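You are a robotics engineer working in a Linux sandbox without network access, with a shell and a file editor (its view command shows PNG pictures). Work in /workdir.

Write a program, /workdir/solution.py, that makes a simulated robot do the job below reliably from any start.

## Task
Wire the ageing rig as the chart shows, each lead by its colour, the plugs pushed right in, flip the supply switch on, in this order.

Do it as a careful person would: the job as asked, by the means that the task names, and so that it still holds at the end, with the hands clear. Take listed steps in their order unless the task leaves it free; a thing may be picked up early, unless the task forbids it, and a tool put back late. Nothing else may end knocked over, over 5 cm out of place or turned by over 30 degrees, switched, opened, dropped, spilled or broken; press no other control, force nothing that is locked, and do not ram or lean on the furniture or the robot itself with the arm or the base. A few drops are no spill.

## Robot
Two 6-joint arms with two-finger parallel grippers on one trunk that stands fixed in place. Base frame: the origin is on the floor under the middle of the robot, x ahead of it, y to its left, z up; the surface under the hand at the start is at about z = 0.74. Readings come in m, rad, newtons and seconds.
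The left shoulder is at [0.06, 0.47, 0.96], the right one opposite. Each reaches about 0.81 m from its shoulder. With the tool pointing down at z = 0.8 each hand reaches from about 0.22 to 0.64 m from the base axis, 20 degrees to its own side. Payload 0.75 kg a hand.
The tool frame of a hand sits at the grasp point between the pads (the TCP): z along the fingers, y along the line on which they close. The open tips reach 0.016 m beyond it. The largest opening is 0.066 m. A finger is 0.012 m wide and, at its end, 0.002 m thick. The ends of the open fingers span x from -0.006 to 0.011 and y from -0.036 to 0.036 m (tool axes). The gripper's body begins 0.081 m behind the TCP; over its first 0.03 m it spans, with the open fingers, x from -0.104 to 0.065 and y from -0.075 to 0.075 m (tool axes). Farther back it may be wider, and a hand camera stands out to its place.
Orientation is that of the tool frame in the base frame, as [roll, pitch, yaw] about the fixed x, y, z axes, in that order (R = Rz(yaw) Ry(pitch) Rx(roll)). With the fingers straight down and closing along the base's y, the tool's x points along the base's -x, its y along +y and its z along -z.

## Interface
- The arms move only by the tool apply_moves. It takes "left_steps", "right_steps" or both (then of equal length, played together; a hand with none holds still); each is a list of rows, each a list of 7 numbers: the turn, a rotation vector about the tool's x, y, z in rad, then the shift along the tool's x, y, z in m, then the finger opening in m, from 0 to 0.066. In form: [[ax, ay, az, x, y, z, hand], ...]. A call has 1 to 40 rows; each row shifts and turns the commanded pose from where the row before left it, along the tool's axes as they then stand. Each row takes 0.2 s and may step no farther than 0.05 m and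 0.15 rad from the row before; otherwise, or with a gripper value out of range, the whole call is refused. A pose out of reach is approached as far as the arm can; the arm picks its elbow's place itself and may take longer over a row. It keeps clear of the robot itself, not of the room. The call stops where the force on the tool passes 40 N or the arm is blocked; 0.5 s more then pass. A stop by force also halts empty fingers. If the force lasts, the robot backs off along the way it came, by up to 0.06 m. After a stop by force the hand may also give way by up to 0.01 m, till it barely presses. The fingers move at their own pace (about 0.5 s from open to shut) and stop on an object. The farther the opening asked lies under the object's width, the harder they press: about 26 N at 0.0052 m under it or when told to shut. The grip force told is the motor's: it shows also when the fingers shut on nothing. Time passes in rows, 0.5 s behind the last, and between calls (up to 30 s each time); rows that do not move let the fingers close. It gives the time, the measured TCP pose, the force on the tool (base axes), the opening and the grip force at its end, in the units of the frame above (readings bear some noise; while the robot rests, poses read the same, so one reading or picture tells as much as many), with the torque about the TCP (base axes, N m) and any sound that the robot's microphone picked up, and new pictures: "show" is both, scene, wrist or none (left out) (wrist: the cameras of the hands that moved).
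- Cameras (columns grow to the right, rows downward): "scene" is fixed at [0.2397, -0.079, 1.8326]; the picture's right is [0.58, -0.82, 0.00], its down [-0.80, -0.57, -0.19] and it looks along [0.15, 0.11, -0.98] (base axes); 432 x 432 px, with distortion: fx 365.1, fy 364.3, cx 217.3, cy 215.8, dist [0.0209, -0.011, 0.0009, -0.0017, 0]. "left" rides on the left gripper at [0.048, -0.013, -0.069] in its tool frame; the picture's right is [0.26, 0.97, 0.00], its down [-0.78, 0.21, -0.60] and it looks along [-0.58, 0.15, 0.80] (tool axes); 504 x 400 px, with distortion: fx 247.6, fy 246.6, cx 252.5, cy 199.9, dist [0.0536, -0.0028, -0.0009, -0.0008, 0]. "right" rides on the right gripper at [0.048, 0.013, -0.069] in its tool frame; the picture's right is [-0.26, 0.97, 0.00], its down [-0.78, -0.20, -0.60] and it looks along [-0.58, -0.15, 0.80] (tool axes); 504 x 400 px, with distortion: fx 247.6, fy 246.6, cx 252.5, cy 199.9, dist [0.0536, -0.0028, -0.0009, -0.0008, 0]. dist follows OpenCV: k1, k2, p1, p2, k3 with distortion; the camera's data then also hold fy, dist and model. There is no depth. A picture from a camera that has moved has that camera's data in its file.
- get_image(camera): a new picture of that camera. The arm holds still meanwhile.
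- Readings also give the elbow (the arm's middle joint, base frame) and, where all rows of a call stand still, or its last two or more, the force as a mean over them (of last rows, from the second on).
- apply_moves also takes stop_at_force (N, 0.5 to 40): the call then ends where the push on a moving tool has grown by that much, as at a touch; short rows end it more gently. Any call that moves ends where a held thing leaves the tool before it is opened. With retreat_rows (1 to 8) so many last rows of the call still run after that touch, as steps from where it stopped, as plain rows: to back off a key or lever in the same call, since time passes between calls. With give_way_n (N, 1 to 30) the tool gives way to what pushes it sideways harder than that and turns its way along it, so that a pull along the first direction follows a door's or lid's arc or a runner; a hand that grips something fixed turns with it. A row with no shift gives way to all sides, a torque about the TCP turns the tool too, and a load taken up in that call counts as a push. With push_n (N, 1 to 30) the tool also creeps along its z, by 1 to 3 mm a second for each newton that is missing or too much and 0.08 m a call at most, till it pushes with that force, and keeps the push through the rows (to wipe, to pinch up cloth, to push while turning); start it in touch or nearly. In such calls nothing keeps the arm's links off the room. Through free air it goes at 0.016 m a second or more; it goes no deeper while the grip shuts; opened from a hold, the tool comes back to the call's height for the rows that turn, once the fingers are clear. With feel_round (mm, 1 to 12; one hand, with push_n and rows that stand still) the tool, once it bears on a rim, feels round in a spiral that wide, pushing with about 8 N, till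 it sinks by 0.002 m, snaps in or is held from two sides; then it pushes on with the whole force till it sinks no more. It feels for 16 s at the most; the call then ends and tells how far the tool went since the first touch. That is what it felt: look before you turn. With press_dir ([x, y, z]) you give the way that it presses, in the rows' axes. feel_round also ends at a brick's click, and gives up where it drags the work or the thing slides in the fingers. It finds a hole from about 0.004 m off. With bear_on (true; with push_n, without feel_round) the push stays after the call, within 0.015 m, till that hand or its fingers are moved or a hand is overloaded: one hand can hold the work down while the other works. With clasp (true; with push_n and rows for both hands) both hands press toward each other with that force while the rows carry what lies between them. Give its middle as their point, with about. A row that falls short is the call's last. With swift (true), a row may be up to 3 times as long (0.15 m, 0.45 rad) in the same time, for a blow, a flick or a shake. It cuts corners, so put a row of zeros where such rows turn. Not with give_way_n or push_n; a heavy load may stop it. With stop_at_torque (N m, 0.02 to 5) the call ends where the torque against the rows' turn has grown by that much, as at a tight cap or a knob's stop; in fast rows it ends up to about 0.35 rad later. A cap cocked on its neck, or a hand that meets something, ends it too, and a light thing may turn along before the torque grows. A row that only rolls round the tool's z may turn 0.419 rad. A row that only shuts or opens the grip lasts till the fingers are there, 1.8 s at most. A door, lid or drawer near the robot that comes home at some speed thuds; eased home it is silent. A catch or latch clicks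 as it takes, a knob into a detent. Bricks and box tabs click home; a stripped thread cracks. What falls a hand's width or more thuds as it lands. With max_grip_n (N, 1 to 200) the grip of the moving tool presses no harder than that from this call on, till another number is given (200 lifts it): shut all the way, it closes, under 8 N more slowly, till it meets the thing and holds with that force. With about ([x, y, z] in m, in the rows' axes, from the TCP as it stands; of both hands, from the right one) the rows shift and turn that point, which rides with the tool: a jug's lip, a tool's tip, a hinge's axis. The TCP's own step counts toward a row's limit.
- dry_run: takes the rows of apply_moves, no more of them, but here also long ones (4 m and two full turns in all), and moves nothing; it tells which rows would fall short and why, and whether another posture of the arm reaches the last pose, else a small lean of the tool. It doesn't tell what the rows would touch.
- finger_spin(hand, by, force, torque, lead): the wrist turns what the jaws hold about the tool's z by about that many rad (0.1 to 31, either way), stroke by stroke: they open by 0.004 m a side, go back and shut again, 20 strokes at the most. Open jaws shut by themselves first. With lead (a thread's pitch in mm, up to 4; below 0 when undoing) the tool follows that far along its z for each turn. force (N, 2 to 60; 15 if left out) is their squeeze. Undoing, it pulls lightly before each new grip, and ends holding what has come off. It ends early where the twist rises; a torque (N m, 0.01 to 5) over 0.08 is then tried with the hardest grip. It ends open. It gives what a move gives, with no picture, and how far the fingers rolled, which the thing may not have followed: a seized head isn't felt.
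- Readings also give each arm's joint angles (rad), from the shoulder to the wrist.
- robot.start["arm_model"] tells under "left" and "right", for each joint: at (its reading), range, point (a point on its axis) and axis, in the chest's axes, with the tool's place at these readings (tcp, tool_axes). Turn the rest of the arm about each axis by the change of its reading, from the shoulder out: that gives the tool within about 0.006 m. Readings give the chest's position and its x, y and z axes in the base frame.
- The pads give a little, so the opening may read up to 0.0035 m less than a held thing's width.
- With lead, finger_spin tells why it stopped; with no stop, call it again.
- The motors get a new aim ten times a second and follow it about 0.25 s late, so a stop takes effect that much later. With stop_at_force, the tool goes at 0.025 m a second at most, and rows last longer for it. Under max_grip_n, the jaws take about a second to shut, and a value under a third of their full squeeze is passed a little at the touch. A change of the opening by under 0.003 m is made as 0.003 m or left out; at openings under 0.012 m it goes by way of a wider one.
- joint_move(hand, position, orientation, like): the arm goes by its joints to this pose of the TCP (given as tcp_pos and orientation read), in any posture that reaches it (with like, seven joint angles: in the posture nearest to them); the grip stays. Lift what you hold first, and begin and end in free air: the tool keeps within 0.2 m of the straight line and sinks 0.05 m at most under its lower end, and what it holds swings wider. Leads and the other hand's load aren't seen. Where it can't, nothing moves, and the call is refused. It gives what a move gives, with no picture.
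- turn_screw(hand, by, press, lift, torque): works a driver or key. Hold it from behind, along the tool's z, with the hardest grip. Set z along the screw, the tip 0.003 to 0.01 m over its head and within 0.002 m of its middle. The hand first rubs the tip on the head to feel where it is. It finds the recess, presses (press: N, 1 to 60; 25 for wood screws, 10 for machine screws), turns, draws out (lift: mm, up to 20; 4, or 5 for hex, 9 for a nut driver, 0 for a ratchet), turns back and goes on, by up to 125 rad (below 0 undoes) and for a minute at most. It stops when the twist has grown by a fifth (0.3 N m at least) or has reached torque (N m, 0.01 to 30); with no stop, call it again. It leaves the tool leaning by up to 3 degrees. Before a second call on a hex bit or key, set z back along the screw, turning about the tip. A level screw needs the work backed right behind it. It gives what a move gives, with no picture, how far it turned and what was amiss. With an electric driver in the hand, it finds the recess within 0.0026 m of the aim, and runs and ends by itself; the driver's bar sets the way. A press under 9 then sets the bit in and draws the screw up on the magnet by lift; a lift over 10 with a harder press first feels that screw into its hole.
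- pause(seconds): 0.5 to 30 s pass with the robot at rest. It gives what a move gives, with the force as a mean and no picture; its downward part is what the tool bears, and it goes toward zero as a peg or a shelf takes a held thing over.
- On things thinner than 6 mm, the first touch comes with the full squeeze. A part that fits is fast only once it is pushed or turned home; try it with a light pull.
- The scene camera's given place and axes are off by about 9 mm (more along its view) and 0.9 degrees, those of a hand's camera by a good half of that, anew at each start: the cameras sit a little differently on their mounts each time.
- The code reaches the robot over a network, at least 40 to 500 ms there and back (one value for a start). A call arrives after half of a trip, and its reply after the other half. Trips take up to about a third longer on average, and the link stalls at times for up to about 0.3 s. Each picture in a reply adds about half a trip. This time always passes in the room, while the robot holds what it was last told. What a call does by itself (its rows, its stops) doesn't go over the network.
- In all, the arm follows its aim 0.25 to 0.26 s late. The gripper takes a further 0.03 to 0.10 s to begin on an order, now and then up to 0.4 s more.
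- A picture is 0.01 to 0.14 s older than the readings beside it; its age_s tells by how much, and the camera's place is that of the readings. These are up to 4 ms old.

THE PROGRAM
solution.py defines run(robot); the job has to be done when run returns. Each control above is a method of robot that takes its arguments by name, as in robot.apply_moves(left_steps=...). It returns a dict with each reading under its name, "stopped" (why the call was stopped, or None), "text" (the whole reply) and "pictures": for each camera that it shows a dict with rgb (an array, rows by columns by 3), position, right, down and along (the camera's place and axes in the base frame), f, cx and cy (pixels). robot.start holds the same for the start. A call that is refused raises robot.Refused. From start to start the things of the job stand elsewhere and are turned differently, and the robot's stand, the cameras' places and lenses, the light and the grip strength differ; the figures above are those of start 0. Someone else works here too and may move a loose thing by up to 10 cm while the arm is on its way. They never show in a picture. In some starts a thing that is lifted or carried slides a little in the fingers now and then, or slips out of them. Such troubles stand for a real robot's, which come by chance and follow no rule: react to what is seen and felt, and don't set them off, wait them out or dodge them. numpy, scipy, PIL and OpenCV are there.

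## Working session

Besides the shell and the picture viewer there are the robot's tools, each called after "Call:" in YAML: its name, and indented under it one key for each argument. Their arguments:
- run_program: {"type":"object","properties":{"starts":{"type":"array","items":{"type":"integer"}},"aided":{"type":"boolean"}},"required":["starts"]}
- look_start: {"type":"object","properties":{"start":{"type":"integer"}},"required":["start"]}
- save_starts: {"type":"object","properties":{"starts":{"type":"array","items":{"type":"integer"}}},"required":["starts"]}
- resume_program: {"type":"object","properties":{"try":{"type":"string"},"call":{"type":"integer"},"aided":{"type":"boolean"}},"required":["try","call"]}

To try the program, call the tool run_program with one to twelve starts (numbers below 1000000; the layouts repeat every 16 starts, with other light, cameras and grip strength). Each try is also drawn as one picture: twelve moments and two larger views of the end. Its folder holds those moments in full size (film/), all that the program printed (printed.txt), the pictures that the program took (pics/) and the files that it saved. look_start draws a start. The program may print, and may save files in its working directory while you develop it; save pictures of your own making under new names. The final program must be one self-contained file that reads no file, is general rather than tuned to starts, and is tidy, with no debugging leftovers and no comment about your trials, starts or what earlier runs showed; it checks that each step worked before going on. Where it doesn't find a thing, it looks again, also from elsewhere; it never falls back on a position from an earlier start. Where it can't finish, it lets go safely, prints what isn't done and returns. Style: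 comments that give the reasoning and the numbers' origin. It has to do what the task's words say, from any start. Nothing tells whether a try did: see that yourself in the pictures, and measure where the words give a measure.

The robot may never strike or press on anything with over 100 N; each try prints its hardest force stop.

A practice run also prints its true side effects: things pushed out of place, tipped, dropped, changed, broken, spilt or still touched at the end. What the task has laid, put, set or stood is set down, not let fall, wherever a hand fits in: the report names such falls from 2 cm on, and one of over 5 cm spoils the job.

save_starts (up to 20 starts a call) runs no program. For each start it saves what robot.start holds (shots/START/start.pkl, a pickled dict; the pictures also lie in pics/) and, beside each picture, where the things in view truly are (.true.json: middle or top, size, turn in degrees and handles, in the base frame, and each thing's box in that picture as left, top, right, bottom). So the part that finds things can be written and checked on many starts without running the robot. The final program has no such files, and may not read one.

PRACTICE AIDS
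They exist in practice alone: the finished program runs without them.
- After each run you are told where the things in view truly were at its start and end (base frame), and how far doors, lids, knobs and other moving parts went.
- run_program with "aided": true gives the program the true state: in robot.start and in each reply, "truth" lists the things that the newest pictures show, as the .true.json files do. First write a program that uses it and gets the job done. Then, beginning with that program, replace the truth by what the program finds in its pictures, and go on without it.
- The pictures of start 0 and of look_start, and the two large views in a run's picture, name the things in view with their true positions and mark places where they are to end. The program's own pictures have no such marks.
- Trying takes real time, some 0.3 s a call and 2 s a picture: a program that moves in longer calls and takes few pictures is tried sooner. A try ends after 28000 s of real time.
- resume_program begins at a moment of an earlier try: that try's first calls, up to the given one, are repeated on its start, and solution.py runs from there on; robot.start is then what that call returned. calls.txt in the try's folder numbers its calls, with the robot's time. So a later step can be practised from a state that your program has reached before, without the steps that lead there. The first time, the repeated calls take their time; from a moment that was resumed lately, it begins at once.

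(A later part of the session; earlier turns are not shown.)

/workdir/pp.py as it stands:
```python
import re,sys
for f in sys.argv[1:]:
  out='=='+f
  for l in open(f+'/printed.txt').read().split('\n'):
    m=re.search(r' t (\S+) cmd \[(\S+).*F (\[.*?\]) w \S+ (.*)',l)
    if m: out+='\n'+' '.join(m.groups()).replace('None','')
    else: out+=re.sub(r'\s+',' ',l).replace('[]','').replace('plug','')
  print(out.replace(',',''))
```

Call:
run_program:
  starts: [19,1,2,4]
  aided: true

```text
start 19: the program ran to its end; ended at 53 s after 54 calls; force stops 0; side effects: rig white lead a is still touched; picture: runs/005_start19/film.png
truly, at the start (base frame, m): white lead middle [0.291, 0.227, 0.743]; white plug middle [0.406, 0.28, 0.746], turned -81.0 degrees; white plug middle [0.418, 0.202, 0.746], turned -84.0 degrees; red lead middle [0.353, -0.087, 0.743]; red plug middle [0.478, -0.057, 0.746], turned -95.0 degrees; red plug middle [0.472, -0.137, 0.746], turned -95.0 degrees; yellow lead middle [0.317, 0.137, 0.744]; yellow plug middle [0.445, 0.146, 0.746], turned -101.0 degrees; yellow plug middle [0.427, 0.07, 0.746], turned -105.0 degrees; blue lead middle [0.301, -0.03, 0.744]; blue plug middle [0.432, -0.021, 0.746], turned -103.0 degrees; blue plug middle [0.408, -0.098, 0.746], turned -103.0 degrees; green lead middle [0.289, -0.347, 0.743]; green plug middle [0.39, -0.268, 0.746], turned -70.0 degrees; green plug middle [0.417, -0.343, 0.746], turned -70.0 degrees; supply switch middle [0.574, 0.248, 0.818], slid to 0.0 (shut 0.0, open 0.016)
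truly, at the end (base frame, m): white lead middle [0.34, 0.234, 0.746]; white plug middle [0.468, 0.243, 0.766], turned -92.0 degrees; white plug middle [0.45, 0.182, 0.747], turned -93.0 degrees; red lead middle [0.353, -0.087, 0.743]; red plug middle [0.478, -0.057, 0.746], turned -95.0 degrees; red plug middle [0.472, -0.137, 0.746], turned -95.0 degrees; yellow lead middle [0.317, 0.137, 0.743]; yellow plug middle [0.445, 0.146, 0.747], turned -101.0 degrees; yellow plug middle [0.427, 0.07, 0.746], turned -105.0 degrees; blue lead middle [0.301, -0.03, 0.744]; blue plug middle [0.432, -0.021, 0.746], turned -103.0 degrees; blue plug middle [0.408, -0.098, 0.746], turned -103.0 degrees; green lead middle [0.289, -0.347, 0.743]; green plug middle [0.39, -0.268, 0.746], turned -70.0 degrees; green plug middle [0.417, -0.343, 0.746], turned -70.0 degrees; supply switch middle [0.574, 0.248, 0.818], slid to 0.0 (shut 0.0, open 0.016)
truly, parts that move: supply switch slides from 0 (shut) to 16 (open) mm: 0 at the start, 0 to 0 on the way, 0 at the end
 -0.9] []
41  left t 41.9 cmd [0.5088 0.2352 0.7881] err [-1.7843 -2.2216  1.7196] [-0.2   0.18 -0.42] F [-9.3, 6.4, 2.9] w 0.0114 None
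     plug [0.504, 0.241, 0.776] -2.0 3 est [-11.3   1.3   1.2] []
42  left t 42.8 cmd [0.5131 0.2352 0.7881] err [-2.6843 -1.1216  1.4196] [-0.2   0.18 -0.3 ] F [-9.0, 6.8, 2.3] w 0.0114 None
     plug [0.507, 0.242, 0.776] -2.0 3 est [-7.9  2.3  0.9] []
43  left t 43.8 cmd [0.5171 0.2352 0.7881] err [-5.0843 -2.4216  0.2196] [ 0.01  0.48 -0.26] F [-12.7, 7.1, 4.8] w 0.0114 None
     plug [0.508, 0.24, 0.775] -2.0 3 est [-6.3  1.  -0.3] []
44  left t 44.6 cmd [0.5221 0.2393 0.7906] err [-8.5666 -6.6116 -2.0612] [-0.1   0.88 -0.29] F [-12.6, 6.1, 5.0] w 0.0114 None
     plug [0.51, 0.24, 0.775] -1.0 3 est [-4.8  0.9 -0.1] []
45  left t 45.4 cmd [0.527  0.2434 0.793 ] err [-12.749  -10.2017  -4.242 ] [ 0.24  1.3  -1.32] F [-15.0, 4.2, 3.4] w 0.0114 None
     plug [0.511, 0.241, 0.775] -2.0 3 est [-4.   1.4  0.2] []
46  left t 46.2 cmd [0.532  0.2475 0.7955] err [-17.0313 -14.2917  -6.7228] [ 0.3   1.77 -1.84] F [-18.4, 4.6, 3.1] w 0.0114 None
     plug [0.511, 0.241, 0.775] -2.0 3 est [-3.3  1.4  0.2] []
47  left t 47.0 cmd [0.537  0.2516 0.798 ] err [-21.3137 -18.2818  -9.2036] [ 0.32  2.17 -2.17] F [-17.6, 2.4, 2.0] w 0.0114 None
     plug [0.512, 0.24, 0.775] -2.0 3 est [-2.6  1.5  0.2] []
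48  left t 47.7 cmd [0.542  0.2557 0.8005] err [-25.496  -22.1718 -11.4844] [ 0.36  2.86 -2.58] F [-24.1, 4.7, 0.9] w 0.0114 None
     plug [0.513, 0.24, 0.775] -2.0 3 est [-1.8  1.8  0.4] []
49  left t 49.3 cmd [0.5171 0.2352 0.7881] err [ 0.6157 -2.3216  0.5196] [-0.45  0.05 -0.08] F [-1.4, 0.9, 1.9] w 0.0114 None
     plug [0.514, 0.24, 0.775] -2.0 3 est [-0.6  1.1  0. ] []
50  left t 50.3 cmd [0.5096 0.2291 0.7844] err [8.0892 3.5135 4.2408] [-0.76 -0.66  0.67] F [3.2, 1.1, 0.5] w 0.0114 None
     plug [0.514, 0.24, 0.775] -2.0 3 est [-0.6  0.8  0. ] []
51  left t 51.3 cmd [0.5021 0.223  0.7806] err [15.4627  9.4486  7.962 ] [-0.96 -1.36  1.35] F [11.3, -0.1, 1.7] w 0.0114 None
     plug [0.514, 0.24, 0.775] -2.0 3 est [-0.7  0.6  0. ] []
52  left t 52.2 cmd [0.4972 0.2189 0.7782] err [19.9451 13.3387 10.3428] [-1.13 -1.77  2.  ] F [14.1, -1.2, 0.4] w 0.0114 None
     plug [0.514, 0.24, 0.775] -1.0 3 est [-1.2  0.4 -0.1] []
53  left t 53.2 cmd [0.4721 0.2352 0.7881] err [-1.0843 -0.5216 -8.2804] [ 0.28  1.3  -0.  ] F [9.7, -7.3, -6.0] w 0.0114 None
     plug [0.468, 0.243, 0.766] -2.0 5 est [-47.3   2.9  -8.8] []
140.26892757415771

start 1: the program ran to its end; ended at 70 s after 53 calls; force stops 0; side effects: rig white lead a is still touched; picture: runs/005_start1/film.png
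truly, at the start (base frame, m): white lead middle [0.312, 0.268, 0.743]; white plug middle [0.44, 0.281, 0.746], turned -102.0 degrees; white plug middle [0.422, 0.203, 0.746], turned -102.0 degrees; red lead middle [0.276, -0.213, 0.743]; red plug middle [0.398, -0.173, 0.746], turned -90.0 degrees; red plug middle [0.398, -0.253, 0.746], turned -90.0 degrees; yellow lead middle [0.343, 0.103, 0.743]; yellow plug middle [0.472, 0.097, 0.746], turned -111.0 degrees; yellow plug middle [0.443, 0.022, 0.746], turned -111.0 degrees; blue lead middle [0.27, -0.031, 0.743]; blue plug middle [0.399, -0.027, 0.746], turned -107.0 degrees; blue plug middle [0.376, -0.104, 0.746], turned -107.0 degrees; green lead middle [0.287, -0.35, 0.743]; green plug middle [0.404, -0.297, 0.746], turned -84.0 degrees; green plug middle [0.413, -0.376, 0.746], turned -84.0 degrees; supply switch middle [0.574, 0.248, 0.818], slid to 0.0 (shut 0.0, open 0.016)
truly, at the end (base frame, m): white lead middle [0.34, 0.237, 0.745]; white plug middle [0.47, 0.241, 0.771], turned -87.0 degrees; white plug middle [0.444, 0.185, 0.747], turned -91.0 degrees; red lead middle [0.276, -0.213, 0.743]; red plug middle [0.398, -0.173, 0.746], turned -90.0 degrees; red plug middle [0.398, -0.253, 0.746], turned -90.0 degrees; yellow lead middle [0.343, 0.103, 0.743]; yellow plug middle [0.472, 0.097, 0.746], turned -111.0 degrees; yellow plug middle [0.443, 0.022, 0.746], turned -111.0 degrees; blue lead middle [0.27, -0.031, 0.743]; blue plug middle [0.399, -0.027, 0.746], turned -107.0 degrees; blue plug middle [0.376, -0.104, 0.746], turned -107.0 degrees; green lead middle [0.287, -0.35, 0.743]; green plug middle [0.404, -0.297, 0.746], turned -84.0 degrees; green plug middle [0.413, -0.376, 0.746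], turned -84.0 degrees; supply switch middle [0.574, 0.248, 0.818], slid to 0.0 (shut 0.0, open 0.016)
truly, parts that move: supply switch slides from 0 (shut) to 16 (open) mm: 0 at the start, 0 to 0 on the way, 0 at the end
  left t 54.5 cmd [0.4987 0.2452 0.7878] err [-3.7326 -2.1425 -0.2587] [-0.33  0.21 -0.06] F [-9.7, 5.7, 2.3] w 0.0115 None
     plug [0.497, 0.241, 0.778] 2.0 10 est [-18.    0.8   2.3] []
41  left t 55.9 cmd [0.5058 0.2445 0.7875] err [-3.678  -2.488  -0.0951] [-0.33  0.21 -0.06] F [-10.1, 6.6, 2.6] w 0.0115 None
     plug [0.504, 0.24, 0.778] 2.0 10 est [-11.   -0.3   2.2] []
42  left t 57.0 cmd [0.5098 0.2445 0.7875] err [-4.553  -3.188  -0.5951] [-0.33  0.32 -0.17] F [-9.7, 5.5, 2.9] w 0.0115 None
     plug [0.508, 0.239, 0.778] 2.0 10 est [-7.9 -1.   1.7] []
43  left t 58.3 cmd [0.5138 0.2445 0.7875] err [-8.553  -3.988  -2.2951] [-0.15  0.77 -0.27] F [-14.3, 6.2, 4.2] w 0.0115 None
     plug [0.508, 0.238, 0.776] 2.0 10 est [-7.9 -1.8  0. ] []
44  left t 59.4 cmd [0.5186 0.2483 0.79  ] err [-13.4266  -7.7677  -4.8092] [-0.04  1.6  -0.9 ] F [-18.3, 6.7, 3.2] w 0.0115 None
     plug [0.508, 0.238, 0.776] 1.0 9 est [-7.9 -1.8  0. ] []
45  left t 60.7 cmd [0.5235 0.252  0.7925] err [-18.2003 -11.7474  -7.4233] [ 0.24  2.07 -1.09] F [-19.5, 6.8, 4.2] w 0.0115 None
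     plug [0.508, 0.238, 0.776] 2.0 9 est [-7.8 -2.  -0.1] []
46  left t 61.8 cmd [0.5284 0.2558 0.795 ] err [-22.9739 -15.6271  -9.9374] [ 0.54  2.6  -1.62] F [-23.8, 7.0, 2.8] w 0.0115 None
     plug [0.508, 0.238, 0.776] 2.0 10 est [-7.7 -2.1 -0.1] []
47  left t 62.8 cmd [0.5332 0.2596 0.7976] err [-27.4475 -19.9068 -12.4515] [ 0.56  3.09 -1.88] F [-24.4, 4.1, 4.8] w 0.0115 None
     plug [0.508, 0.238, 0.776] 2.0 10 est [-7.3 -2.6 -0.1] []
48  left t 63.9 cmd [0.5381 0.2634 0.8001] err [-31.6211 -23.4865 -15.5656] [ 0.8   3.51 -2.55] F [-29.8, 5.7, 3.0] w 0.0115 None
     plug [0.508, 0.238, 0.775] 2.0 11 est [-6.6 -2.4 -0.7] []
49  left t 65.9 cmd [0.5138 0.2445 0.7875] err [-7.153  -4.488  -3.2951] [-0.03  1.    0.29] F [-6.9, 2.1, 2.7] w 0.0115 None
     plug [0.508, 0.238, 0.775] 3.0 12 est [-6.5 -2.3 -1. ] []
50  left t 67.4 cmd [0.5064 0.2388 0.7837] err [-0.9426 -0.3184 -0.0239] [-0.3   0.39  0.25] F [-3.7, 2.9, 1.7] w 0.0115 None
     plug [0.507, 0.236, 0.774] 2.0 12 est [-7.6 -3.8 -1.5] []
51  left t 68.7 cmd [0.4991 0.2331 0.78  ] err [ 1.8678 -2.9489  3.7472] [-0.58 -0.21 -0.03] F [0.1, 0.5, 2.3] w 0.0115 None
     plug [0.502, 0.228, 0.774] 1.0 12 est [-12.1 -12.1  -1.5] []
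52  left t 70.0 cmd [0.4688 0.2445 0.7875] err [ 0.147  -0.888  -6.5951] [0.14 1.1  0.43] F [9.4, -6.1, -6.3] w 0.0115 None
     plug [0.47, 0.241, 0.771] 3.0 12 est [-44.2   1.3  -4.3] []
167.0563144683838

start 2: the program ran to its end; ended at 42 s after 20 calls; force stops 1, the hardest at 40 N; side effects: rig white lead a is still touched; picture: runs/005_start2/film.png
truly, at the start (base frame, m): white lead middle [0.349, 0.276, 0.743]; white plug middle [0.464, 0.333, 0.746], turned -82.0 degrees; white plug middle [0.475, 0.253, 0.746], turned -82.0 degrees; red lead middle [0.39, -0.162, 0.743]; red plug middle [0.485, -0.067, 0.746], turned -88.0 degrees; red plug middle [0.488, -0.147, 0.746], turned -88.0 degrees; yellow lead middle [0.331, 0.149, 0.743]; yellow plug middle [0.457, 0.126, 0.746], turned -118.0 degrees; yellow plug middle [0.419, 0.056, 0.746], turned -118.0 degrees; blue lead middle [0.265, -0.093, 0.743]; blue plug middle [0.359, -0.004, 0.746], turned -65.0 degrees; blue plug middle [0.393, -0.076, 0.746], turned -65.0 degrees; green lead middle [0.288, -0.22, 0.743]; green plug middle [0.414, -0.197, 0.747], turned -98.0 degrees; green plug middle [0.403, -0.276, 0.746], turned -98.0 degrees; supply switch middle [0.574, 0.248, 0.818], slid to 0.0 (shut 0.0, open 0.016)
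truly, at the end (base frame, m): white lead middle [0.354, 0.245, 0.748]; white plug middle [0.467, 0.246, 0.77], turned -90.0 degrees; white plug middle [0.479, 0.251, 0.747], turned -70.0 degrees; red lead middle [0.39, -0.162, 0.743]; red plug middle [0.485, -0.067, 0.746], turned -88.0 degrees; red plug middle [0.488, -0.147, 0.746], turned -88.0 degrees; yellow lead middle [0.33, 0.148, 0.743]; yellow plug middle [0.457, 0.126, 0.746], turned -118.0 degrees; yellow plug middle [0.419, 0.056, 0.746], turned -118.0 degrees; blue lead middle [0.265, -0.093, 0.743]; blue plug middle [0.359, -0.004, 0.746], turned -65.0 degrees; blue plug middle [0.393, -0.076, 0.746], turned -65.0 degrees; green lead middle [0.288, -0.22, 0.743]; green plug middle [0.414, -0.197, 0.747], turned -98.0 degrees; green plug middle [0.403, -0.276, 0.746], turned -98.0 degrees; supply switch middle [0.574, 0.248, 0.818], slid to 0.0 (shut 0.0, open 0.016)
truly, parts that move: supply switch slides from 0 (shut) to 16 (open) mm: 0 at the start, 0 to 0 on the way, 0 at the end
116 None
     plug [0.498, 0.241, 0.781] 0.0 6 est [-17.3   1.3   5.9] ['stops so far: 1, the hardest at 40 N']
16  left t 26.0 cmd [0.5012 0.2418 0.7879] err [-1.3971 -0.5871  2.6333] [ 0.03 -0.1   0.  ] F [-7.4, 4.7, 3.5] w 0.0116 None
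     plug [0.504, 0.243, 0.779] 0.0 6 est [-11.3   2.6   3.7] ['stops so far: 1, the hardest at 40 N']
17  left t 39.6 cmd [0.5012 0.2418 0.7879] err [13.4029 -3.3871  0.3333] [ 1.46  3.43 -0.57] F [4.3, -3.3, 3.5] w 0.0113 stopped in row 3 (left hand): it sank and bears again, or is held from two sides; the commanded pose is now the measured one
     plug [0.517, 0.24, 0.777] 0.0 -2 est [ 3.4 -0.2  1.4] ['the left tool went since the first touch: [0.0085, 0.0, 0.0019]', 'heard: snap', 'stops so far: 1, the hardest at 40 N', 'stopped in row 3 (left hand): it sank and bears again, or is held from two sides; the commanded pose is now the measured one']
clock: 39.6|left_tcp_pos: [0.5146, 0.2384, 0.7882]|left_orientation: [3.118, 0.375, 3.07]|left_ft_force: [4.3, -3.3, 3.5]|left_mean force: [-18.7, 5.33, 3.21]|left_ft_torque: [0.12, 0.08, 0.15]|left_gripper_width: 0.0113|left_gripper_force: 29.4|left_joint angles: [0.545, 0.609, 0.0, 1.682, -0.365, 0.555, 0.761]|left_elbow: [0.2491, 0.3561, 1.1721]|right_tcp_pos: [0.2735, -0.0914, 1.074]|right_orientation: [-3.126, -0.01, -3.138]|right_ft_force: [-3.4, -5.5, -4.4]|right_mean force: [-1.34, -2.4, -1.4]|right_ft_torque: [0.18, -0.13, -0.02]|right_gripper_width: 0.0661|right_gripper_force: 0.0|right_joint angles: [1.056, 0.284, 0.0, 1.145, 0.002, 1.731, 1.052]|right_elbow: [0.1298, -0.347, 1.231]|left joints allow a turn about the tool's z of: [3.84, -2.269]|the left tool went since the first touch: [0.0085, 0.0, 0.0019]|chest position: [-0.0001, -0.0, 0.9599]|chest axes: [[1.0, 0.0, 0.0002], [0.0, 1.0, 0.0], [-0.0002, 0.0, 1.0]]|heard: snap|stops so far: 1, the hardest at 40 N|stopped in row 3 (left hand): it sank and bears again, or is held from two sides; the commanded pose is now the measured one
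18  left t 40.4 cmd [0.5012 0.2418 0.7879] err [13.3029 -3.3871  0.4333] [ 1.46  3.43 -0.57] F [3.6, -3.4, 2.5] w 0.0113 None
     plug [0.517, 0.24, 0.777] 0.0 -2 est [ 3.3 -0.2  1.5] ['stops so far: 1, the hardest at 40 N']
19  left t 41.6 cmd [0.4642 0.2418 0.7879] err [ 0.4029  2.2129 -5.7667] [ 0.13  0.82 -0.03] F [9.2, -5.3, -6.3] w 0.0113 None
     plug [0.467, 0.245, 0.771] 1.0 0 est [-46.5   5.4  -4.7] ['heard: pop', 'stops so far: 1, the hardest at 40 N']
111.8292727470398

start 4: the program ran to its end; ended at 42 s after 20 calls; force stops 1, the hardest at 40 N; side effects: rig white lead a is still touched; picture: runs/005_start4/film.png
truly, at the start (base frame, m): white lead middle [0.303, 0.245, 0.743]; white plug middle [0.429, 0.271, 0.746], turned -96.0 degrees; white plug middle [0.42, 0.192, 0.746], turned -96.0 degrees; red lead middle [0.311, -0.224, 0.743]; red plug middle [0.413, -0.146, 0.746], turned -71.0 degrees; red plug middle [0.439, -0.222, 0.746], turned -71.0 degrees; yellow lead middle [0.334, 0.065, 0.743]; yellow plug middle [0.45, 0.094, 0.746], turned -85.0 degrees; yellow plug middle [0.457, 0.014, 0.746], turned -85.0 degrees; blue lead middle [0.297, -0.078, 0.743]; blue plug middle [0.393, 0.008, 0.747], turned -66.0 degrees; blue plug middle [0.425, -0.065, 0.746], turned -66.0 degrees; green lead middle [0.286, -0.323, 0.743]; green plug middle [0.409, -0.286, 0.746], turned -92.0 degrees; green plug middle [0.407, -0.366, 0.746], turned -92.0 degrees; supply switch middle [0.574, 0.248, 0.818], slid to 0.0 (shut 0.0, open 0.016)
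truly, at the end (base frame, m): white lead middle [0.337, 0.239, 0.747]; white plug middle [0.467, 0.244, 0.77], turned -92.0 degrees; white plug middle [0.44, 0.175, 0.747], turned -99.0 degrees; red lead middle [0.311, -0.224, 0.743]; red plug middle [0.413, -0.146, 0.746], turned -71.0 degrees; red plug middle [0.439, -0.222, 0.746], turned -71.0 degrees; yellow lead middle [0.334, 0.065, 0.743]; yellow plug middle [0.45, 0.094, 0.746], turned -85.0 degrees; yellow plug middle [0.457, 0.014, 0.746], turned -85.0 degrees; blue lead middle [0.297, -0.078, 0.743]; blue plug middle [0.393, 0.008, 0.747], turned -66.0 degrees; blue plug middle [0.425, -0.065, 0.746], turned -66.0 degrees; green lead middle [0.286, -0.323, 0.743]; green plug middle [0.409, -0.286, 0.746], turned -92.0 degrees; green plug middle [0.407, -0.366, 0.746], turned -92.0 degrees; supply switch middle [0.574, 0.248, 0.818], slid to 0.0 (shut 0.0, open 0.016)
truly, parts that move: supply switch slides from 0 (shut) to 16 (open) mm: 0 at the start, 0 to 0 on the way, 0 at the end
plug [0.497, 0.24, 0.779] -2.0 7 est [-18.2  -0.2   3.9] []
16  left t 23.6 cmd [0.5054 0.2385 0.787 ] err [-1.6643  0.2333  3.1276] [-0.24 -0.09 -0.09] F [-8.7, 5.3, 1.8] w 0.0115 None
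     plug [0.504, 0.241, 0.778] -2.0 7 est [-11.1   0.9   2.9] []
17  left t 39.3 cmd [0.5054 0.2385 0.787 ] err [14.5357 -0.2667  1.0276] [1.77 5.75 0.66] F [3.9, -3.8, 4.1] w 0.0115 stopped in row 3 (left hand): the force on the tool passed its limit at 40 N (the readings are from after the stop); the commanded pose is now the measured one
     plug [0.517, 0.24, 0.776] 0.0 -1 est [5.1 0.4 0.8] ['the left tool went since the first touch: [0.0093, -0.0005, 0.0022]', 'heard: snap', 'stops so far: 1, the hardest at 40 N', 'stopped in row 3 (left hand): the force on the tool passed its limit at 40 N (the readings are from after the stop); the commanded pose is now the measured one']
clock: 39.3|left_tcp_pos: [0.5199, 0.2382, 0.788]|left_orientation: [3.112, 0.335, 3.107]|left_ft_force: [3.9, -3.8, 4.1]|left_mean force: [-19.25, 6.82, 3.17]|left_ft_torque: [0.21, 0.15, 0.12]|left_gripper_width: 0.0115|left_gripper_force: 33.1|left_joint angles: [0.539, 0.637, 0.0, 1.614, -0.318, 0.634, 0.742]|left_elbow: [0.254, 0.3539, 1.166]|right_tcp_pos: [0.3413, -0.0859, 1.0405]|right_orientation: [-3.129, -0.009, -3.137]|right_ft_force: [4.4, 7.7, 4.9]|right_mean force: [2.07, 2.67, 1.5]|right_ft_torque: [-0.25, 0.23, 0.02]|right_gripper_width: 0.0661|right_gripper_force: 0.1|right_joint angles: [0.939, 0.438, 0.0, 1.019, 0.0, 1.7, 0.932]|right_elbow: [0.1669, -0.3239, 1.2061]|left joints allow a turn about the tool's z of: [3.665, -2.269]|the left tool went since the first touch: [0.0093, -0.0005, 0.0022]|chest position: [-0.0, -0.0, 0.96]|chest axes: [[1.0, 0.0, 0.0003], [0.0, 1.0, 0.0], [-0.0003, 0.0, 1.0]]|heard: snap|stops so far: 1, the hardest at 40 N|stopped in row 3 (left hand): the force on the tool passed its limit at 40 N (the readings are from after the stop); the commanded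 pose is now the measured one
18  left t 40.2 cmd [0.5054 0.2385 0.787 ] err [14.4357 -0.2667  1.0276] [1.77 5.75 0.66] F [4.0, -3.7, 3.0] w 0.0115 None
     plug [0.517, 0.24, 0.776] 0.0 -1 est [5.  0.4 0.8] ['stops so far: 1, the hardest at 40 N']
19  left t 41.6 cmd [0.4684 0.2385 0.787 ] err [ 0.5357  2.8333 -3.9724] [0.47 0.58 0.11] F [8.6, -6.2, -6.9] w 0.0115 None
     plug [0.467, 0.244, 0.771] -2.0 4 est [-45.8   3.5  -4.2] ['heard: pop', 'stops so far: 1, the hardest at 40 N']
108.10176491737366
```

```bash
cd /workdir; python3 pp.py runs/005*
```

```text
==runs/005_start1
2.8 0.4351 [0.9 -1.0 2.9] 
4.0 0.4351 [-6.6 1.2 12.9] 
5.3 0.4351 [-6.1 6.5 10.1] 
6.7 0.4351 [4.2 -2.2 -6.4] 
8.0 0.46 [-7.2 5.4 3.0]   [0.458 0.236 0.779] 3.0 0 est [-57.3 -4. 4. ] 
9.1 0.465 [-7.1 4.5 2.8] OFF [0 0 0.001]
10.2 0.477 [-8.6 5.2 2.2]   [0.475 0.235 0.779] 0.0 0 est [-40.3 -5. 4. ] 
12.0 0.4913 [-10.0 5.0 3.1]   [0.489 0.24 0.777] 0.0 0 est [-26.3 -0.2 1.9] 
13.2 0.4996 [-8.7 5.6 2.5]   [0.498 0.241 0.776] 0.0 0 est [-17.3 0.5 0.6] 
14.6 0.5059 [-9.6 5.8 3.2]   [0.504 0.24 0.776] 0.0 0 est [-11.1 -0. 1. ] 
15.9 0.51 [-11.1 6.2 5.0]   [0.507 0.24 0.776] 0.0 0 est [-7.9 -0.5 0.5] 
17.2 0.514 [-15.0 8.5 6.6]   [0.51 0.24 0.776] 0.0 0 est [-5.9 -0.8 0.3] 
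18.3 0.5189 [-18.9 8.0 6.5]   [0.51 0.24 0.776] 1.0 0 est [-5.6 -1. 0.4] 
19.4 0.5237 [-15.5 4.6 3.4]   [0.511 0.24 0.776] 0.0 0 est [-4. -0.8 0.6] 
20.5 0.5286 [-18.7 3.8 4.1]   [0.512 0.24 0.776] 1.0 0 est [-3.2 -1. 0.3] 
21.6 0.5334 [-23.9 5.2 2.7]   [0.513 0.24 0.776] 0.0 0 est [-3. -0.8 0.3] 
22.7 0.5383 [-19.6 3.0 -2.5]   [0.516 0.24 0.776] 0.0 1 est [ 0.1 -0.5 0.7] ['heard: snap']
24.6 0.514 [0.4 0.7 0.0]   [0.517 0.24 0.776] 0.0 1 est [ 1.2 -0.3 0.5] 
26.2 0.5068 [6.7 -0.2 0.3]   [0.517 0.24 0.776] 0.0 1 est [ 1.1 -0.3 0.4] 
27.5 0.4995 [8.7 1.1 2.4]   [0.516 0.24 0.776] 0.0 1 est [ 0.8 -0.3 0.4] 
28.6 0.4946 [10.4 0.9 3.5]   [0.516 0.24 0.776] 1.0 1 est [ 0.1 -0.3 0.5] 
30.0 0.469 [9.6 -6.0 -5.7]   [0.469 0.24 0.769] 1.0 0 est [-45.9 0.5 -6.6] ['heard: pop']OFF [0 0 -0.001]
31.1 0.481 [-6.3 4.7 0.8]   [0.479 0.241 0.774] 0.0 1 est [-36.6 1. -0.7] 
32.6 0.4916 [-8.8 5.6 2.8]   [0.49 0.239 0.776] 0.0 1 est [-24.8 -0.8 1. ] 
33.9 0.4985 [-9.3 5.8 1.9]   [0.497 0.24 0.774] 0.0 1 est [-18.3 -0.1 -1.1] 
35.2 0.5058 [-8.7 5.5 3.0]   [0.505 0.24 0.774] 0.0 1 est [-10.9 -0.2 -1.2] 
36.3 0.5097 [-12.6 7.4 5.1]   [0.507 0.24 0.774] 1.0 3 est [-8.1 -0.5 -0.8] 
37.6 0.5137 [-18.2 8.4 7.6]   [0.508 0.24 0.773] 1.0 6 est [-7.1 -1. -2.7] 
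38.7 0.5185 [-14.9 6.3 3.6]   [0.51 0.24 0.773] 1.0 7 est [-5.4 -0.7 -2.3] 
39.9 0.5234 [-16.6 5.2 3.0]   [0.51 0.24 0.773] 1.0 7 est [-4.9 -0.8 -2.4] 
41.0 0.5283 [-19.1 3.9 0.3]   [0.511 0.24 0.773] 1.0 7 est [-4.4 -0.8 -2.4] 
42.1 0.5332 [-23.2 4.8 3.1]   [0.511 0.24 0.774] 1.0 7 est [-3.9 -0.8 -2.6] 
43.3 0.538 [-29.3 7.6 2.6]   [0.511 0.24 0.774] 1.0 7 est [-3.6 -1. -2.5] 
45.2 0.5137 [-6.2 1.4 6.4]   [0.512 0.24 0.773] 2.0 7 est [-3. -0.5 -2.7] 
46.8 0.5063 [-2.6 3.7 4.8]   [0.512 0.24 0.773] 2.0 7 est [-3.1 -0.3 -2.6] 
48.1 0.499 [0.8 4.3 5.9]   [0.512 0.24 0.773] 2.0 7 est [-3.2 -0.2 -2.7] 
49.2 0.4942 [8.0 1.8 5.6]   [0.512 0.24 0.773] 2.0 8 est [-3.3 -0.2 -2.7] 
50.5 0.4687 [9.2 -5.8 -5.4]   [0.47 0.24 0.767] 2.0 10 est [-44.7 -0.2 -8.9] OFF [0 0 0.002]
51.6 0.4807 [-5.6 4.7 -0.6]   [0.478 0.24 0.772] 2.0 10 est [-37.4 -0.3 -4.1] 
53.2 0.492 [-8.3 5.5 1.5]   [0.49 0.24 0.781] 2.0 10 est [-24.7 -0.4 4.8] 
54.5 0.4987 [-9.7 5.7 2.3]   [0.497 0.241 0.778] 2.0 10 est [-18. 0.8 2.3] 
55.9 0.5058 [-10.1 6.6 2.6]   [0.504 0.24 0.778] 2.0 10 est [-11. -0.3 2.2] 
57.0 0.5098 [-9.7 5.5 2.9]   [0.508 0.239 0.778] 2.0 10 est [-7.9 -1. 1.7] 
58.3 0.5138 [-14.3 6.2 4.2]   [0.508 0.238 0.776] 2.0 10 est [-7.9 -1.8 0. ] 
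59.4 0.5186 [-18.3 6.7 3.2]   [0.508 0.238 0.776] 1.0 9 est [-7.9 -1.8 0. ] 
60.7 0.5235 [-19.5 6.8 4.2]   [0.508 0.238 0.776] 2.0 9 est [-7.8 -2. -0.1] 
61.8 0.5284 [-23.8 7.0 2.8]   [0.508 0.238 0.776] 2.0 10 est [-7.7 -2.1 -0.1] 
62.8 0.5332 [-24.4 4.1 4.8]   [0.508 0.238 0.776] 2.0 10 est [-7.3 -2.6 -0.1] 
63.9 0.5381 [-29.8 5.7 3.0]   [0.508 0.238 0.775] 2.0 11 est [-6.6 -2.4 -0.7] 
65.9 0.5138 [-6.9 2.1 2.7]   [0.508 0.238 0.775] 3.0 12 est [-6.5 -2.3 -1. ] 
67.4 0.5064 [-3.7 2.9 1.7]   [0.507 0.236 0.774] 2.0 12 est [-7.6 -3.8 -1.5] 
68.7 0.4991 [0.1 0.5 2.3]   [0.502 0.228 0.774] 1.0 12 est [-12.1 -12.1 -1.5] 
70.0 0.4688 [9.4 -6.1 -6.3]   [0.47 0.241 0.771] 3.0 12 est [-44.2 1.3 -4.3] 167.0563144683838
==runs/005_start19
2.4 0.4011 [0.0 -1.3 3.8] 
3.2 0.4011 [-7.9 3.0 18.4] 
4.6 0.4011 [-2.3 0.9 10.2] 
5.6 0.4011 [7.2 -4.5 -6.6] 
6.5 0.46 [-6.3 5.0 2.2]   [0.455 0.248 0.778] -3.0 -1 est [-60.3 8. 3. ] 
7.3 0.465 [-7.1 6.1 2.7] OFF [0 0 0]
8.1 0.477 [-7.8 6.0 2.1]   [0.472 0.247 0.779] 0.0 -1 est [-43.3 7. 4. ] 
9.5 0.4943 [-8.6 4.6 2.5]   [0.489 0.24 0.774] 0.0 -1 est [-25.8 0. -0.7] 
10.5 0.5021 [-7.6 5.5 2.7]   [0.496 0.24 0.774] 0.0 -1 est [-19. 0. -0.9] 
11.5 0.5101 [-7.6 5.4 2.4]   [0.504 0.239 0.775] 0.0 -1 est [-10.9 -0.7 0.4] 
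12.3 0.514 [-8.7 6.6 3.1]   [0.507 0.239 0.776] 0.0 -1 est [-8. -0.9 0.7] 
13.2 0.518 [-19.1 10.7 10.2]   [0.507 0.24 0.776] 0.0 0 est [-7.2 0.4 0.6] 
14.0 0.523 [-15.2 5.3 6.8]   [0.509 0.24 0.776] 0.0 0 est [-5.2 1. 0.8] 
14.8 0.528 [-15.2 5.2 5.4]   [0.511 0.24 0.776] 0.0 0 est [-3.3 1.1 1. ] 
15.6 0.533 [-22.8 7.7 5.8]   [0.512 0.24 0.776] 0.0 0 est [-2.1 1.3 1. ] 
16.5 0.538 [-22.2 5.5 5.9]   [0.515 0.24 0.776] 0.0 0 est [0.2 1.3 0.9] 
17.3 0.5431 [-25.3 5.1 7.9]   [0.515 0.24 0.776] 0.0 0 est [0.5 1.4 0.9] 
18.9 0.518 [-0.3 -1.2 8.4]   [0.515 0.24 0.776] 0.0 0 est [0.3 0.6 1. ] 
19.9 0.5105 [4.3 -0.7 9.3]   [0.515 0.24 0.776] 0.0 0 est [0.2 0.4 1. ] 
20.9 0.503 [13.5 -2.1 5.4]   [0.515 0.24 0.776] 0.0 0 est [0. 0.2 1. ] 
21.8 0.498 [8.2 3.8 6.3]   [0.515 0.24 0.776] 0.0 0 est [-0.3 0.1 1. ] 
22.9 0.473 [8.3 -6.8 -5.9]   [0.469 0.241 0.766] 0.0 1 est [-47. 0.6 -9.6] OFF [0 0.001 0]
23.7 0.485 [-5.2 4.1 0.1]   [0.478 0.24 0.771] -1.0 2 est [-38. 0.2 -3.8] 
24.9 0.497 [-8.1 6.6 2.1]   [0.492 0.241 0.779] -1.0 2 est [-23.5 1.4 3.8] 
25.9 0.5025 [-8.9 5.2 2.5]   [0.497 0.24 0.775] -1.0 2 est [-18. 0.1 -0.2] 
26.9 0.5095 [-7.8 6.1 2.4]   [0.504 0.241 0.776] -1.0 2 est [-11.2 1.3 0.8] 
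27.8 0.5137 [-10.3 6.2 3.0]   [0.507 0.24 0.775] -1.0 2 est [-7.5 0.7 0.4] 
28.8 0.5177 [-17.5 8.9 9.8]   [0.508 0.24 0.775] -1.0 1 est [-6.2 0.7 0. ] 
29.6 0.5227 [-18.9 8.0 8.1]   [0.51 0.24 0.775] -1.0 1 est [-4.7 0.8 0.4] 
30.4 0.5277 [-19.0 7.0 5.4]   [0.512 0.24 0.775] -1.0 1 est [-2.9 1.2 0.7] 
31.2 0.5327 [-19.3 5.7 5.8]   [0.512 0.24 0.775] -1.0 1 est [-2.7 1.3 0.7] 
32.0 0.5377 [-17.4 2.5 5.1]   [0.512 0.24 0.775] -1.0 1 est [-2. 1.5 0.7] 
32.8 0.5427 [-18.8 2.5 3.4]   [0.515 0.24 0.775] -1.0 2 est [0.4 1.7 0.7] 
34.3 0.5177 [2.7 -2.0 2.9]   [0.515 0.24 0.775] -1.0 2 est [0.2 0.8 0.5] 
35.4 0.5102 [5.1 -0.8 3.1]   [0.515 0.24 0.775] -1.0 2 est [-0. 0.5 0.5] 
36.4 0.5027 [12.5 -2.0 4.4]   [0.515 0.24 0.775] -1.0 2 est [-0. 0.3 0.5] 
37.1 0.4977 [11.2 1.2 4.9]   [0.514 0.24 0.775] -1.0 2 est [-0.6 0. 0.5] 
38.1 0.4727 [8.4 -7.1 -6.5]   [0.468 0.242 0.766] -1.0 2 est [-47.2 1.5 -9.2] OFF [0 0.002 0]
38.9 0.4847 [-6.9 4.0 0.6]   [0.48 0.243 0.773] -2.0 3 est [-35.5 2.1 -2. ] 
39.9 0.4942 [-7.9 5.2 2.2]   [0.49 0.242 0.777] -2.0 3 est [-25.6 1.8 2.6] 
40.9 0.5018 [-8.8 6.3 2.6]   [0.497 0.241 0.774] -2.0 3 est [-18. 1.2 -0.9] 
41.9 0.5088 [-9.3 6.4 2.9]   [0.504 0.241 0.776] -2.0 3 est [-11.3 1.3 1.2] 
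42.8 0.5131 [-9.0 6.8 2.3]   [0.507 0.242 0.776] -2.0 3 est [-7.9 2.3 0.9] 
43.8 0.5171 [-12.7 7.1 4.8]   [0.508 0.24 0.775] -2.0 3 est [-6.3 1. -0.3] 
44.6 0.5221 [-12.6 6.1 5.0]   [0.51 0.24 0.775] -1.0 3 est [-4.8 0.9 -0.1] 
45.4 0.527 [-15.0 4.2 3.4]   [0.511 0.241 0.775] -2.0 3 est [-4. 1.4 0.2] 
46.2 0.532 [-18.4 4.6 3.1]   [0.511 0.241 0.775] -2.0 3 est [-3.3 1.4 0.2] 
47.0 0.537 [-17.6 2.4 2.0]   [0.512 0.24 0.775] -2.0 3 est [-2.6 1.5 0.2] 
47.7 0.542 [-24.1 4.7 0.9]   [0.513 0.24 0.775] -2.0 3 est [-1.8 1.8 0.4] 
49.3 0.5171 [-1.4 0.9 1.9]   [0.514 0.24 0.775] -2.0 3 est [-0.6 1.1 0. ] 
50.3 0.5096 [3.2 1.1 0.5]   [0.514 0.24 0.775] -2.0 3 est [-0.6 0.8 0. ] 
51.3 0.5021 [11.3 -0.1 1.7]   [0.514 0.24 0.775] -2.0 3 est [-0.7 0.6 0. ] 
52.2 0.4972 [14.1 -1.2 0.4]   [0.514 0.24 0.775] -1.0 3 est [-1.2 0.4 -0.1] 
53.2 0.4721 [9.7 -7.3 -6.0]   [0.468 0.243 0.766] -2.0 5 est [-47.3 2.9 -8.8] 140.26892757415771
==runs/005_start2
2.4 0.459 [1.9 -1.6 2.4] 
3.7 0.459 [-1.9 1.0 2.5] stopped in row 1 (left hand): the force on the tool passed its limit at 40 N (the readings are from after the stop); the commanded pose is now the measured one
4.7 0.459 [2.8 -0.9 0.1] 
5.8 0.459 [5.1 -3.6 -7.0] 
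7.0 0.46 [-8.0 6.3 2.3]   [0.465 0.245 0.786] 3.0 1 est [-50.3 5. 11. ] ['stops so far: 1 the hardest at 40 N']
7.9 0.465 [-6.6 3.6 3.2] OFF [0 0 0]
8.7 0.477 [-7.1 5.7 3.0]   [0.48 0.244 0.786] 0.0 1 est [-35.3 4. 11. ] ['stops so far: 1 the hardest at 40 N']
9.9 0.4863 [-8.3 4.4 3.9]   [0.49 0.241 0.776] 1.0 1 est [-25.2 1. 1.2] ['stops so far: 1 the hardest at 40 N']
11.0 0.4935 [-9.7 6.4 1.7]   [0.499 0.24 0.775] 1.0 1 est [-16.6 -0.5 -0.3] ['stops so far: 1 the hardest at 40 N']
12.1 0.4991 [-8.7 5.1 2.2]   [0.504 0.24 0.776] 1.0 1 est [-11.1 0. 0.7] ['stops so far: 1 the hardest at 40 N']
19.3 0.4991 [2.0 -2.0 3.3] stopped in row 3 (left hand): it sank and bears again or is held from two sides; the commanded pose is now the measured one  [0.517 0.239 0.775] 2.0 2 est [ 2.3 -0.6 -0.3] ['the left tool went since the first touch: [0.0084 -0.0004 -0.0002]' 'heard: snap' 'stops so far: 1 the hardest at 40 N' 'stopped in row 3 (left hand): it sank and bears again or is held from two sides; the commanded pose is now the measured one']clock: 19.3|left_tcp_pos: [0.5133 0.2379 0.7869]|left_orientation: [3.131 0.37 3.114]|left_ft_force: [2.0 -2.0 3.3]|left_mean force: [-17.69 7.41 3.94]|left_ft_torque: [-0.1 -0.05 0.04]|left_gripper_width: 0.0116|left_gripper_force: 29.2|left_joint angles: [0.546 0.613 0.0 1.681 -0.361 0.559 0.798]|left_elbow: [0.249 0.3549 1.171]|right_tcp_pos: [0.2733 -0.0917 1.0734]|right_orientation: [-3.126 -0.01 -3.138]|right_ft_force: [-3.4 -4.9 -4.4]|right_mean force: [-1.37 -2.3 -1.26]|right_ft_torque: [0.18 -0.15 -0.02]|right_gripper_width: 0.0661|right_gripper_force: 0.1|right_joint angles: [1.056 0.283 0.0 1.148 0.002 1.73 1.052]|right_elbow: [0.129 -0.3469 1.2309]|left joints allow a turn about the tool's z of: [3.84 -2.269]|the left tool went since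 the first touch: [0.0084 -0.0004 -0.0002]|chest position: [-0.0001 -0.0 0.9599]|chest axes: [[1.0 0.0 0.0003] [0.0 1.0 0.0] [-0.0003 0.0 1.0]]|heard: snap|stops so far: 1 the hardest at 40 N|stopped in row 3 (left hand): it sank and bears again or is held from two sides; the commanded pose is now the measured one
20.2 0.4991 [2.1 -2.6 1.5]   [0.517 0.239 0.775] 2.0 2 est [ 2.3 -0.5 -0.3] ['stops so far: 1 the hardest at 40 N']
21.4 0.4621 [8.3 -5.9 -7.1]   [0.466 0.237 0.761] 0.0 5 est [-48.1 -2.7 -14.5] ['heard: pop' 'stops so far: 1 the hardest at 40 N']OFF [0 0.002 0.002]
22.3 0.4741 [-7.6 5.3 1.7]   [0.478 0.237 0.768] 0.0 6 est [-37. -2.7 -7.8] ['stops so far: 1 the hardest at 40 N']
23.7 0.4852 [-4.5 3.4 -2.3]   [0.487 0.241 0.774] 0.0 5 est [-27.7 1.1 -1.9] ['stops so far: 1 the hardest at 40 N']
25.0 0.4949 [-6.2 4.9 0.2]   [0.498 0.241 0.781] 0.0 6 est [-17.3 1.3 5.9] ['stops so far: 1 the hardest at 40 N']
26.0 0.5012 [-7.4 4.7 3.5]   [0.504 0.243 0.779] 0.0 6 est [-11.3 2.6 3.7] ['stops so far: 1 the hardest at 40 N']
39.6 0.5012 [4.3 -3.3 3.5] stopped in row 3 (left hand): it sank and bears again or is held from two sides; the commanded pose is now the measured one  [0.517 0.24 0.777] 0.0 -2 est [ 3.4 -0.2 1.4] ['the left tool went since the first touch: [0.0085 0.0 0.0019]' 'heard: snap' 'stops so far: 1 the hardest at 40 N' 'stopped in row 3 (left hand): it sank and bears again or is held from two sides; the commanded pose is now the measured one']clock: 39.6|left_tcp_pos: [0.5146 0.2384 0.7882]|left_orientation: [3.118 0.375 3.07]|left_ft_force: [4.3 -3.3 3.5]|left_mean force: [-18.7 5.33 3.21]|left_ft_torque: [0.12 0.08 0.15]|left_gripper_width: 0.0113|left_gripper_force: 29.4|left_joint angles: [0.545 0.609 0.0 1.682 -0.365 0.555 0.761]|left_elbow: [0.2491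 0.3561 1.1721]|right_tcp_pos: [0.2735 -0.0914 1.074]|right_orientation: [-3.126 -0.01 -3.138]|right_ft_force: [-3.4 -5.5 -4.4]|right_mean force: [-1.34 -2.4 -1.4]|right_ft_torque: [0.18 -0.13 -0.02]|right_gripper_width: 0.0661|right_gripper_force: 0.0|right_joint angles: [1.056 0.284 0.0 1.145 0.002 1.731 1.052]|right_elbow: [0.1298 -0.347 1.231]|left joints allow a turn about the tool's z of: [3.84 -2.269]|the left tool went since the first touch: [0.0085 0.0 0.0019]|chest position: [-0.0001 -0.0 0.9599]|chest axes: [[1.0 0.0 0.0002] [0.0 1.0 0.0] [-0.0002 0.0 1.0]]|heard: snap|stops so far: 1 the hardest at 40 N|stopped in row 3 (left hand): it sank and bears again or is held from two sides; the commanded pose is now the measured one
40.4 0.5012 [3.6 -3.4 2.5]   [0.517 0.24 0.777] 0.0 -2 est [ 3.3 -0.2 1.5] ['stops so far: 1 the hardest at 40 N']
41.6 0.4642 [9.2 -5.3 -6.3]   [0.467 0.245 0.771] 1.0 0 est [-46.5 5.4 -4.7] ['heard: pop' 'stops so far: 1 the hardest at 40 N']111.8292727470398
==runs/005_start4
2.3 0.424 [2.1 -2.1 2.2] 
3.3 0.424 [0.3 -1.0 3.0] 
4.5 0.424 [0.3 -1.1 2.6] 
5.7 0.424 [6.2 -3.9 -8.0] 
6.8 0.46 [-6.6 5.4 2.0]   [0.457 0.243 0.78] 2.0 -1 est [-58.3 3. 5. ] 
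7.7 0.465 [-7.2 5.4 3.1] OFF [0 -0.002 0]
8.7 0.477 [-7.4 5.8 3.1]   [0.475 0.241 0.78] 0.0 0 est [-40.3 1. 5. ] 
10.2 0.4913 [-8.6 4.9 2.7]   [0.489 0.237 0.774] 0.0 0 est [-25.9 -2.8 -0.9] 
11.3 0.4991 [-9.5 6.3 2.6]   [0.497 0.238 0.775] 0.0 0 est [-18.6 -1.9 -0.3] 
12.5 0.5068 [-9.1 5.2 1.9]   [0.504 0.238 0.776] -1.0 0 est [-11.4 -2.3 0.6] 
16.8 0.5068 [-0.3 1.0 1.2] stopped in row 3 (left hand): it sank and bears again or is held from two sides; the commanded pose is now the measured one  [0.512 0.24 0.774] -1.0 5 est [-1.8 -0.1 -1. ] ['the left tool went since the first touch: [0.0052 0.0021 -0.0008]' 'stopped in row 3 (left hand): it sank and bears again or is held from two sides; the commanded pose is now the measured one']clock: 16.8|left_tcp_pos: [0.5128 0.2378 0.7862]|left_orientation: [3.129 0.4 3.107]|left_ft_force: [-0.3 1.0 1.2]|left_mean force: [-17.59 8.53 5.17]|left_ft_torque: [-0.25 -0.16 0.0]|left_gripper_width: 0.0115|left_gripper_force: 32.6|left_joint angles: [0.553 0.606 0.0 1.707 -0.417 0.524 0.852]|left_elbow: [0.2471 0.354 1.173]|right_tcp_pos: [0.3416 -0.0859 1.0412]|right_orientation: [-3.129 -0.008 -3.136]|right_ft_force: [4.4 5.9 5.4]|right_mean force: [2.2 3.11 1.56]|right_ft_torque: [-0.23 0.2 0.01]|right_gripper_width: 0.0661|right_gripper_force: 0.1|right_joint angles: [0.939 0.44 0.0 1.016 0.0 1.703 0.932]|right_elbow: [0.1669 -0.3239 1.2061]|left joints allow a turn about the tool's z of: [3.84 -2.094]|the left tool went since the first touch: [0.0052 0.0021 -0.0008]|chest position: [0.0001 -0.0 0.96]|chest axes: [[1.0 0.0 0.0001] [0.0 1.0 0.0] [-0.0001 0.0 1.0]]|stopped in row 3 (left hand): it sank and bears again or is held from two sides; the commanded pose is now the measured one
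17.7 0.5068 [-1.3 1.2 0.1]   [0.512 0.24 0.774] -1.0 5 est [-1.9 -0.1 -0.9] 
19.0 0.4698 [9.5 -5.9 -6.6]   [0.47 0.241 0.768] -2.0 6 est [-44.4 1. -6.8] OFF [0 0 0.003]
20.0 0.4818 [-7.1 4.6 1.5]   [0.48 0.241 0.774] -2.0 7 est [-35.1 0.8 -1.1] 
21.3 0.4909 [-8.5 5.6 2.1]   [0.49 0.239 0.78] -2.0 7 est [-25.3 -1.3 5.4] 
22.4 0.4982 [-9.1 5.2 2.3]   [0.497 0.24 0.779] -2.0 7 est [-18.2 -0.2 3.9] 
23.6 0.5054 [-8.7 5.3 1.8]   [0.504 0.241 0.778] -2.0 7 est [-11.1 0.9 2.9] 
39.3 0.5054 [3.9 -3.8 4.1] stopped in row 3 (left hand): the force on the tool passed its limit at 40 N (the readings are from after the stop); the commanded pose is now the measured one  [0.517 0.24 0.776] 0.0 -1 est [5.1 0.4 0.8] ['the left tool went since the first touch: [0.0093 -0.0005 0.0022]' 'heard: snap' 'stops so far: 1 the hardest at 40 N' 'stopped in row 3 (left hand): the force on the tool passed its limit at 40 N (the readings are from after the stop); the commanded pose is now the measured one']clock: 39.3|left_tcp_pos: [0.5199 0.2382 0.788]|left_orientation: [3.112 0.335 3.107]|left_ft_force: [3.9 -3.8 4.1]|left_mean force: [-19.25 6.82 3.17]|left_ft_torque: [0.21 0.15 0.12]|left_gripper_width: 0.0115|left_gripper_force: 33.1|left_joint angles: [0.539 0.637 0.0 1.614 -0.318 0.634 0.742]|left_elbow: [0.254 0.3539 1.166]|right_tcp_pos: [0.3413 -0.0859 1.0405]|right_orientation: [-3.129 -0.009 -3.137]|right_ft_force: [4.4 7.7 4.9]|right_mean force: [2.07 2.67 1.5]|right_ft_torque: [-0.25 0.23 0.02]|right_gripper_width: 0.0661|right_gripper_force: 0.1|right_joint angles: [0.939 0.438 0.0 1.019 0.0 1.7 0.932]|right_elbow: [0.1669 -0.3239 1.2061]|left joints allow a turn about the tool's z of: [3.665 -2.269]|the left tool went since the first touch: [0.0093 -0.0005 0.0022]|chest position: [-0.0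 -0.0 0.96]|chest axes: [[1.0 0.0 0.0003] [0.0 1.0 0.0] [-0.0003 0.0 1.0]]|heard: snap|stops so far: 1 the hardest at 40 N|stopped in row 3 (left hand): the force on the tool passed its limit at 40 N (the readings are from after the stop); the commanded pose is now the measured one
40.2 0.5054 [4.0 -3.7 3.0]   [0.517 0.24 0.776] 0.0 -1 est [5. 0.4 0.8] ['stops so far: 1 the hardest at 40 N']
41.6 0.4684 [8.6 -6.2 -6.9]   [0.467 0.244 0.771] -2.0 4 est [-45.8 3.5 -4.2] ['heard: pop' 'stops so far: 1 the hardest at 40 N']108.10176491737366
```

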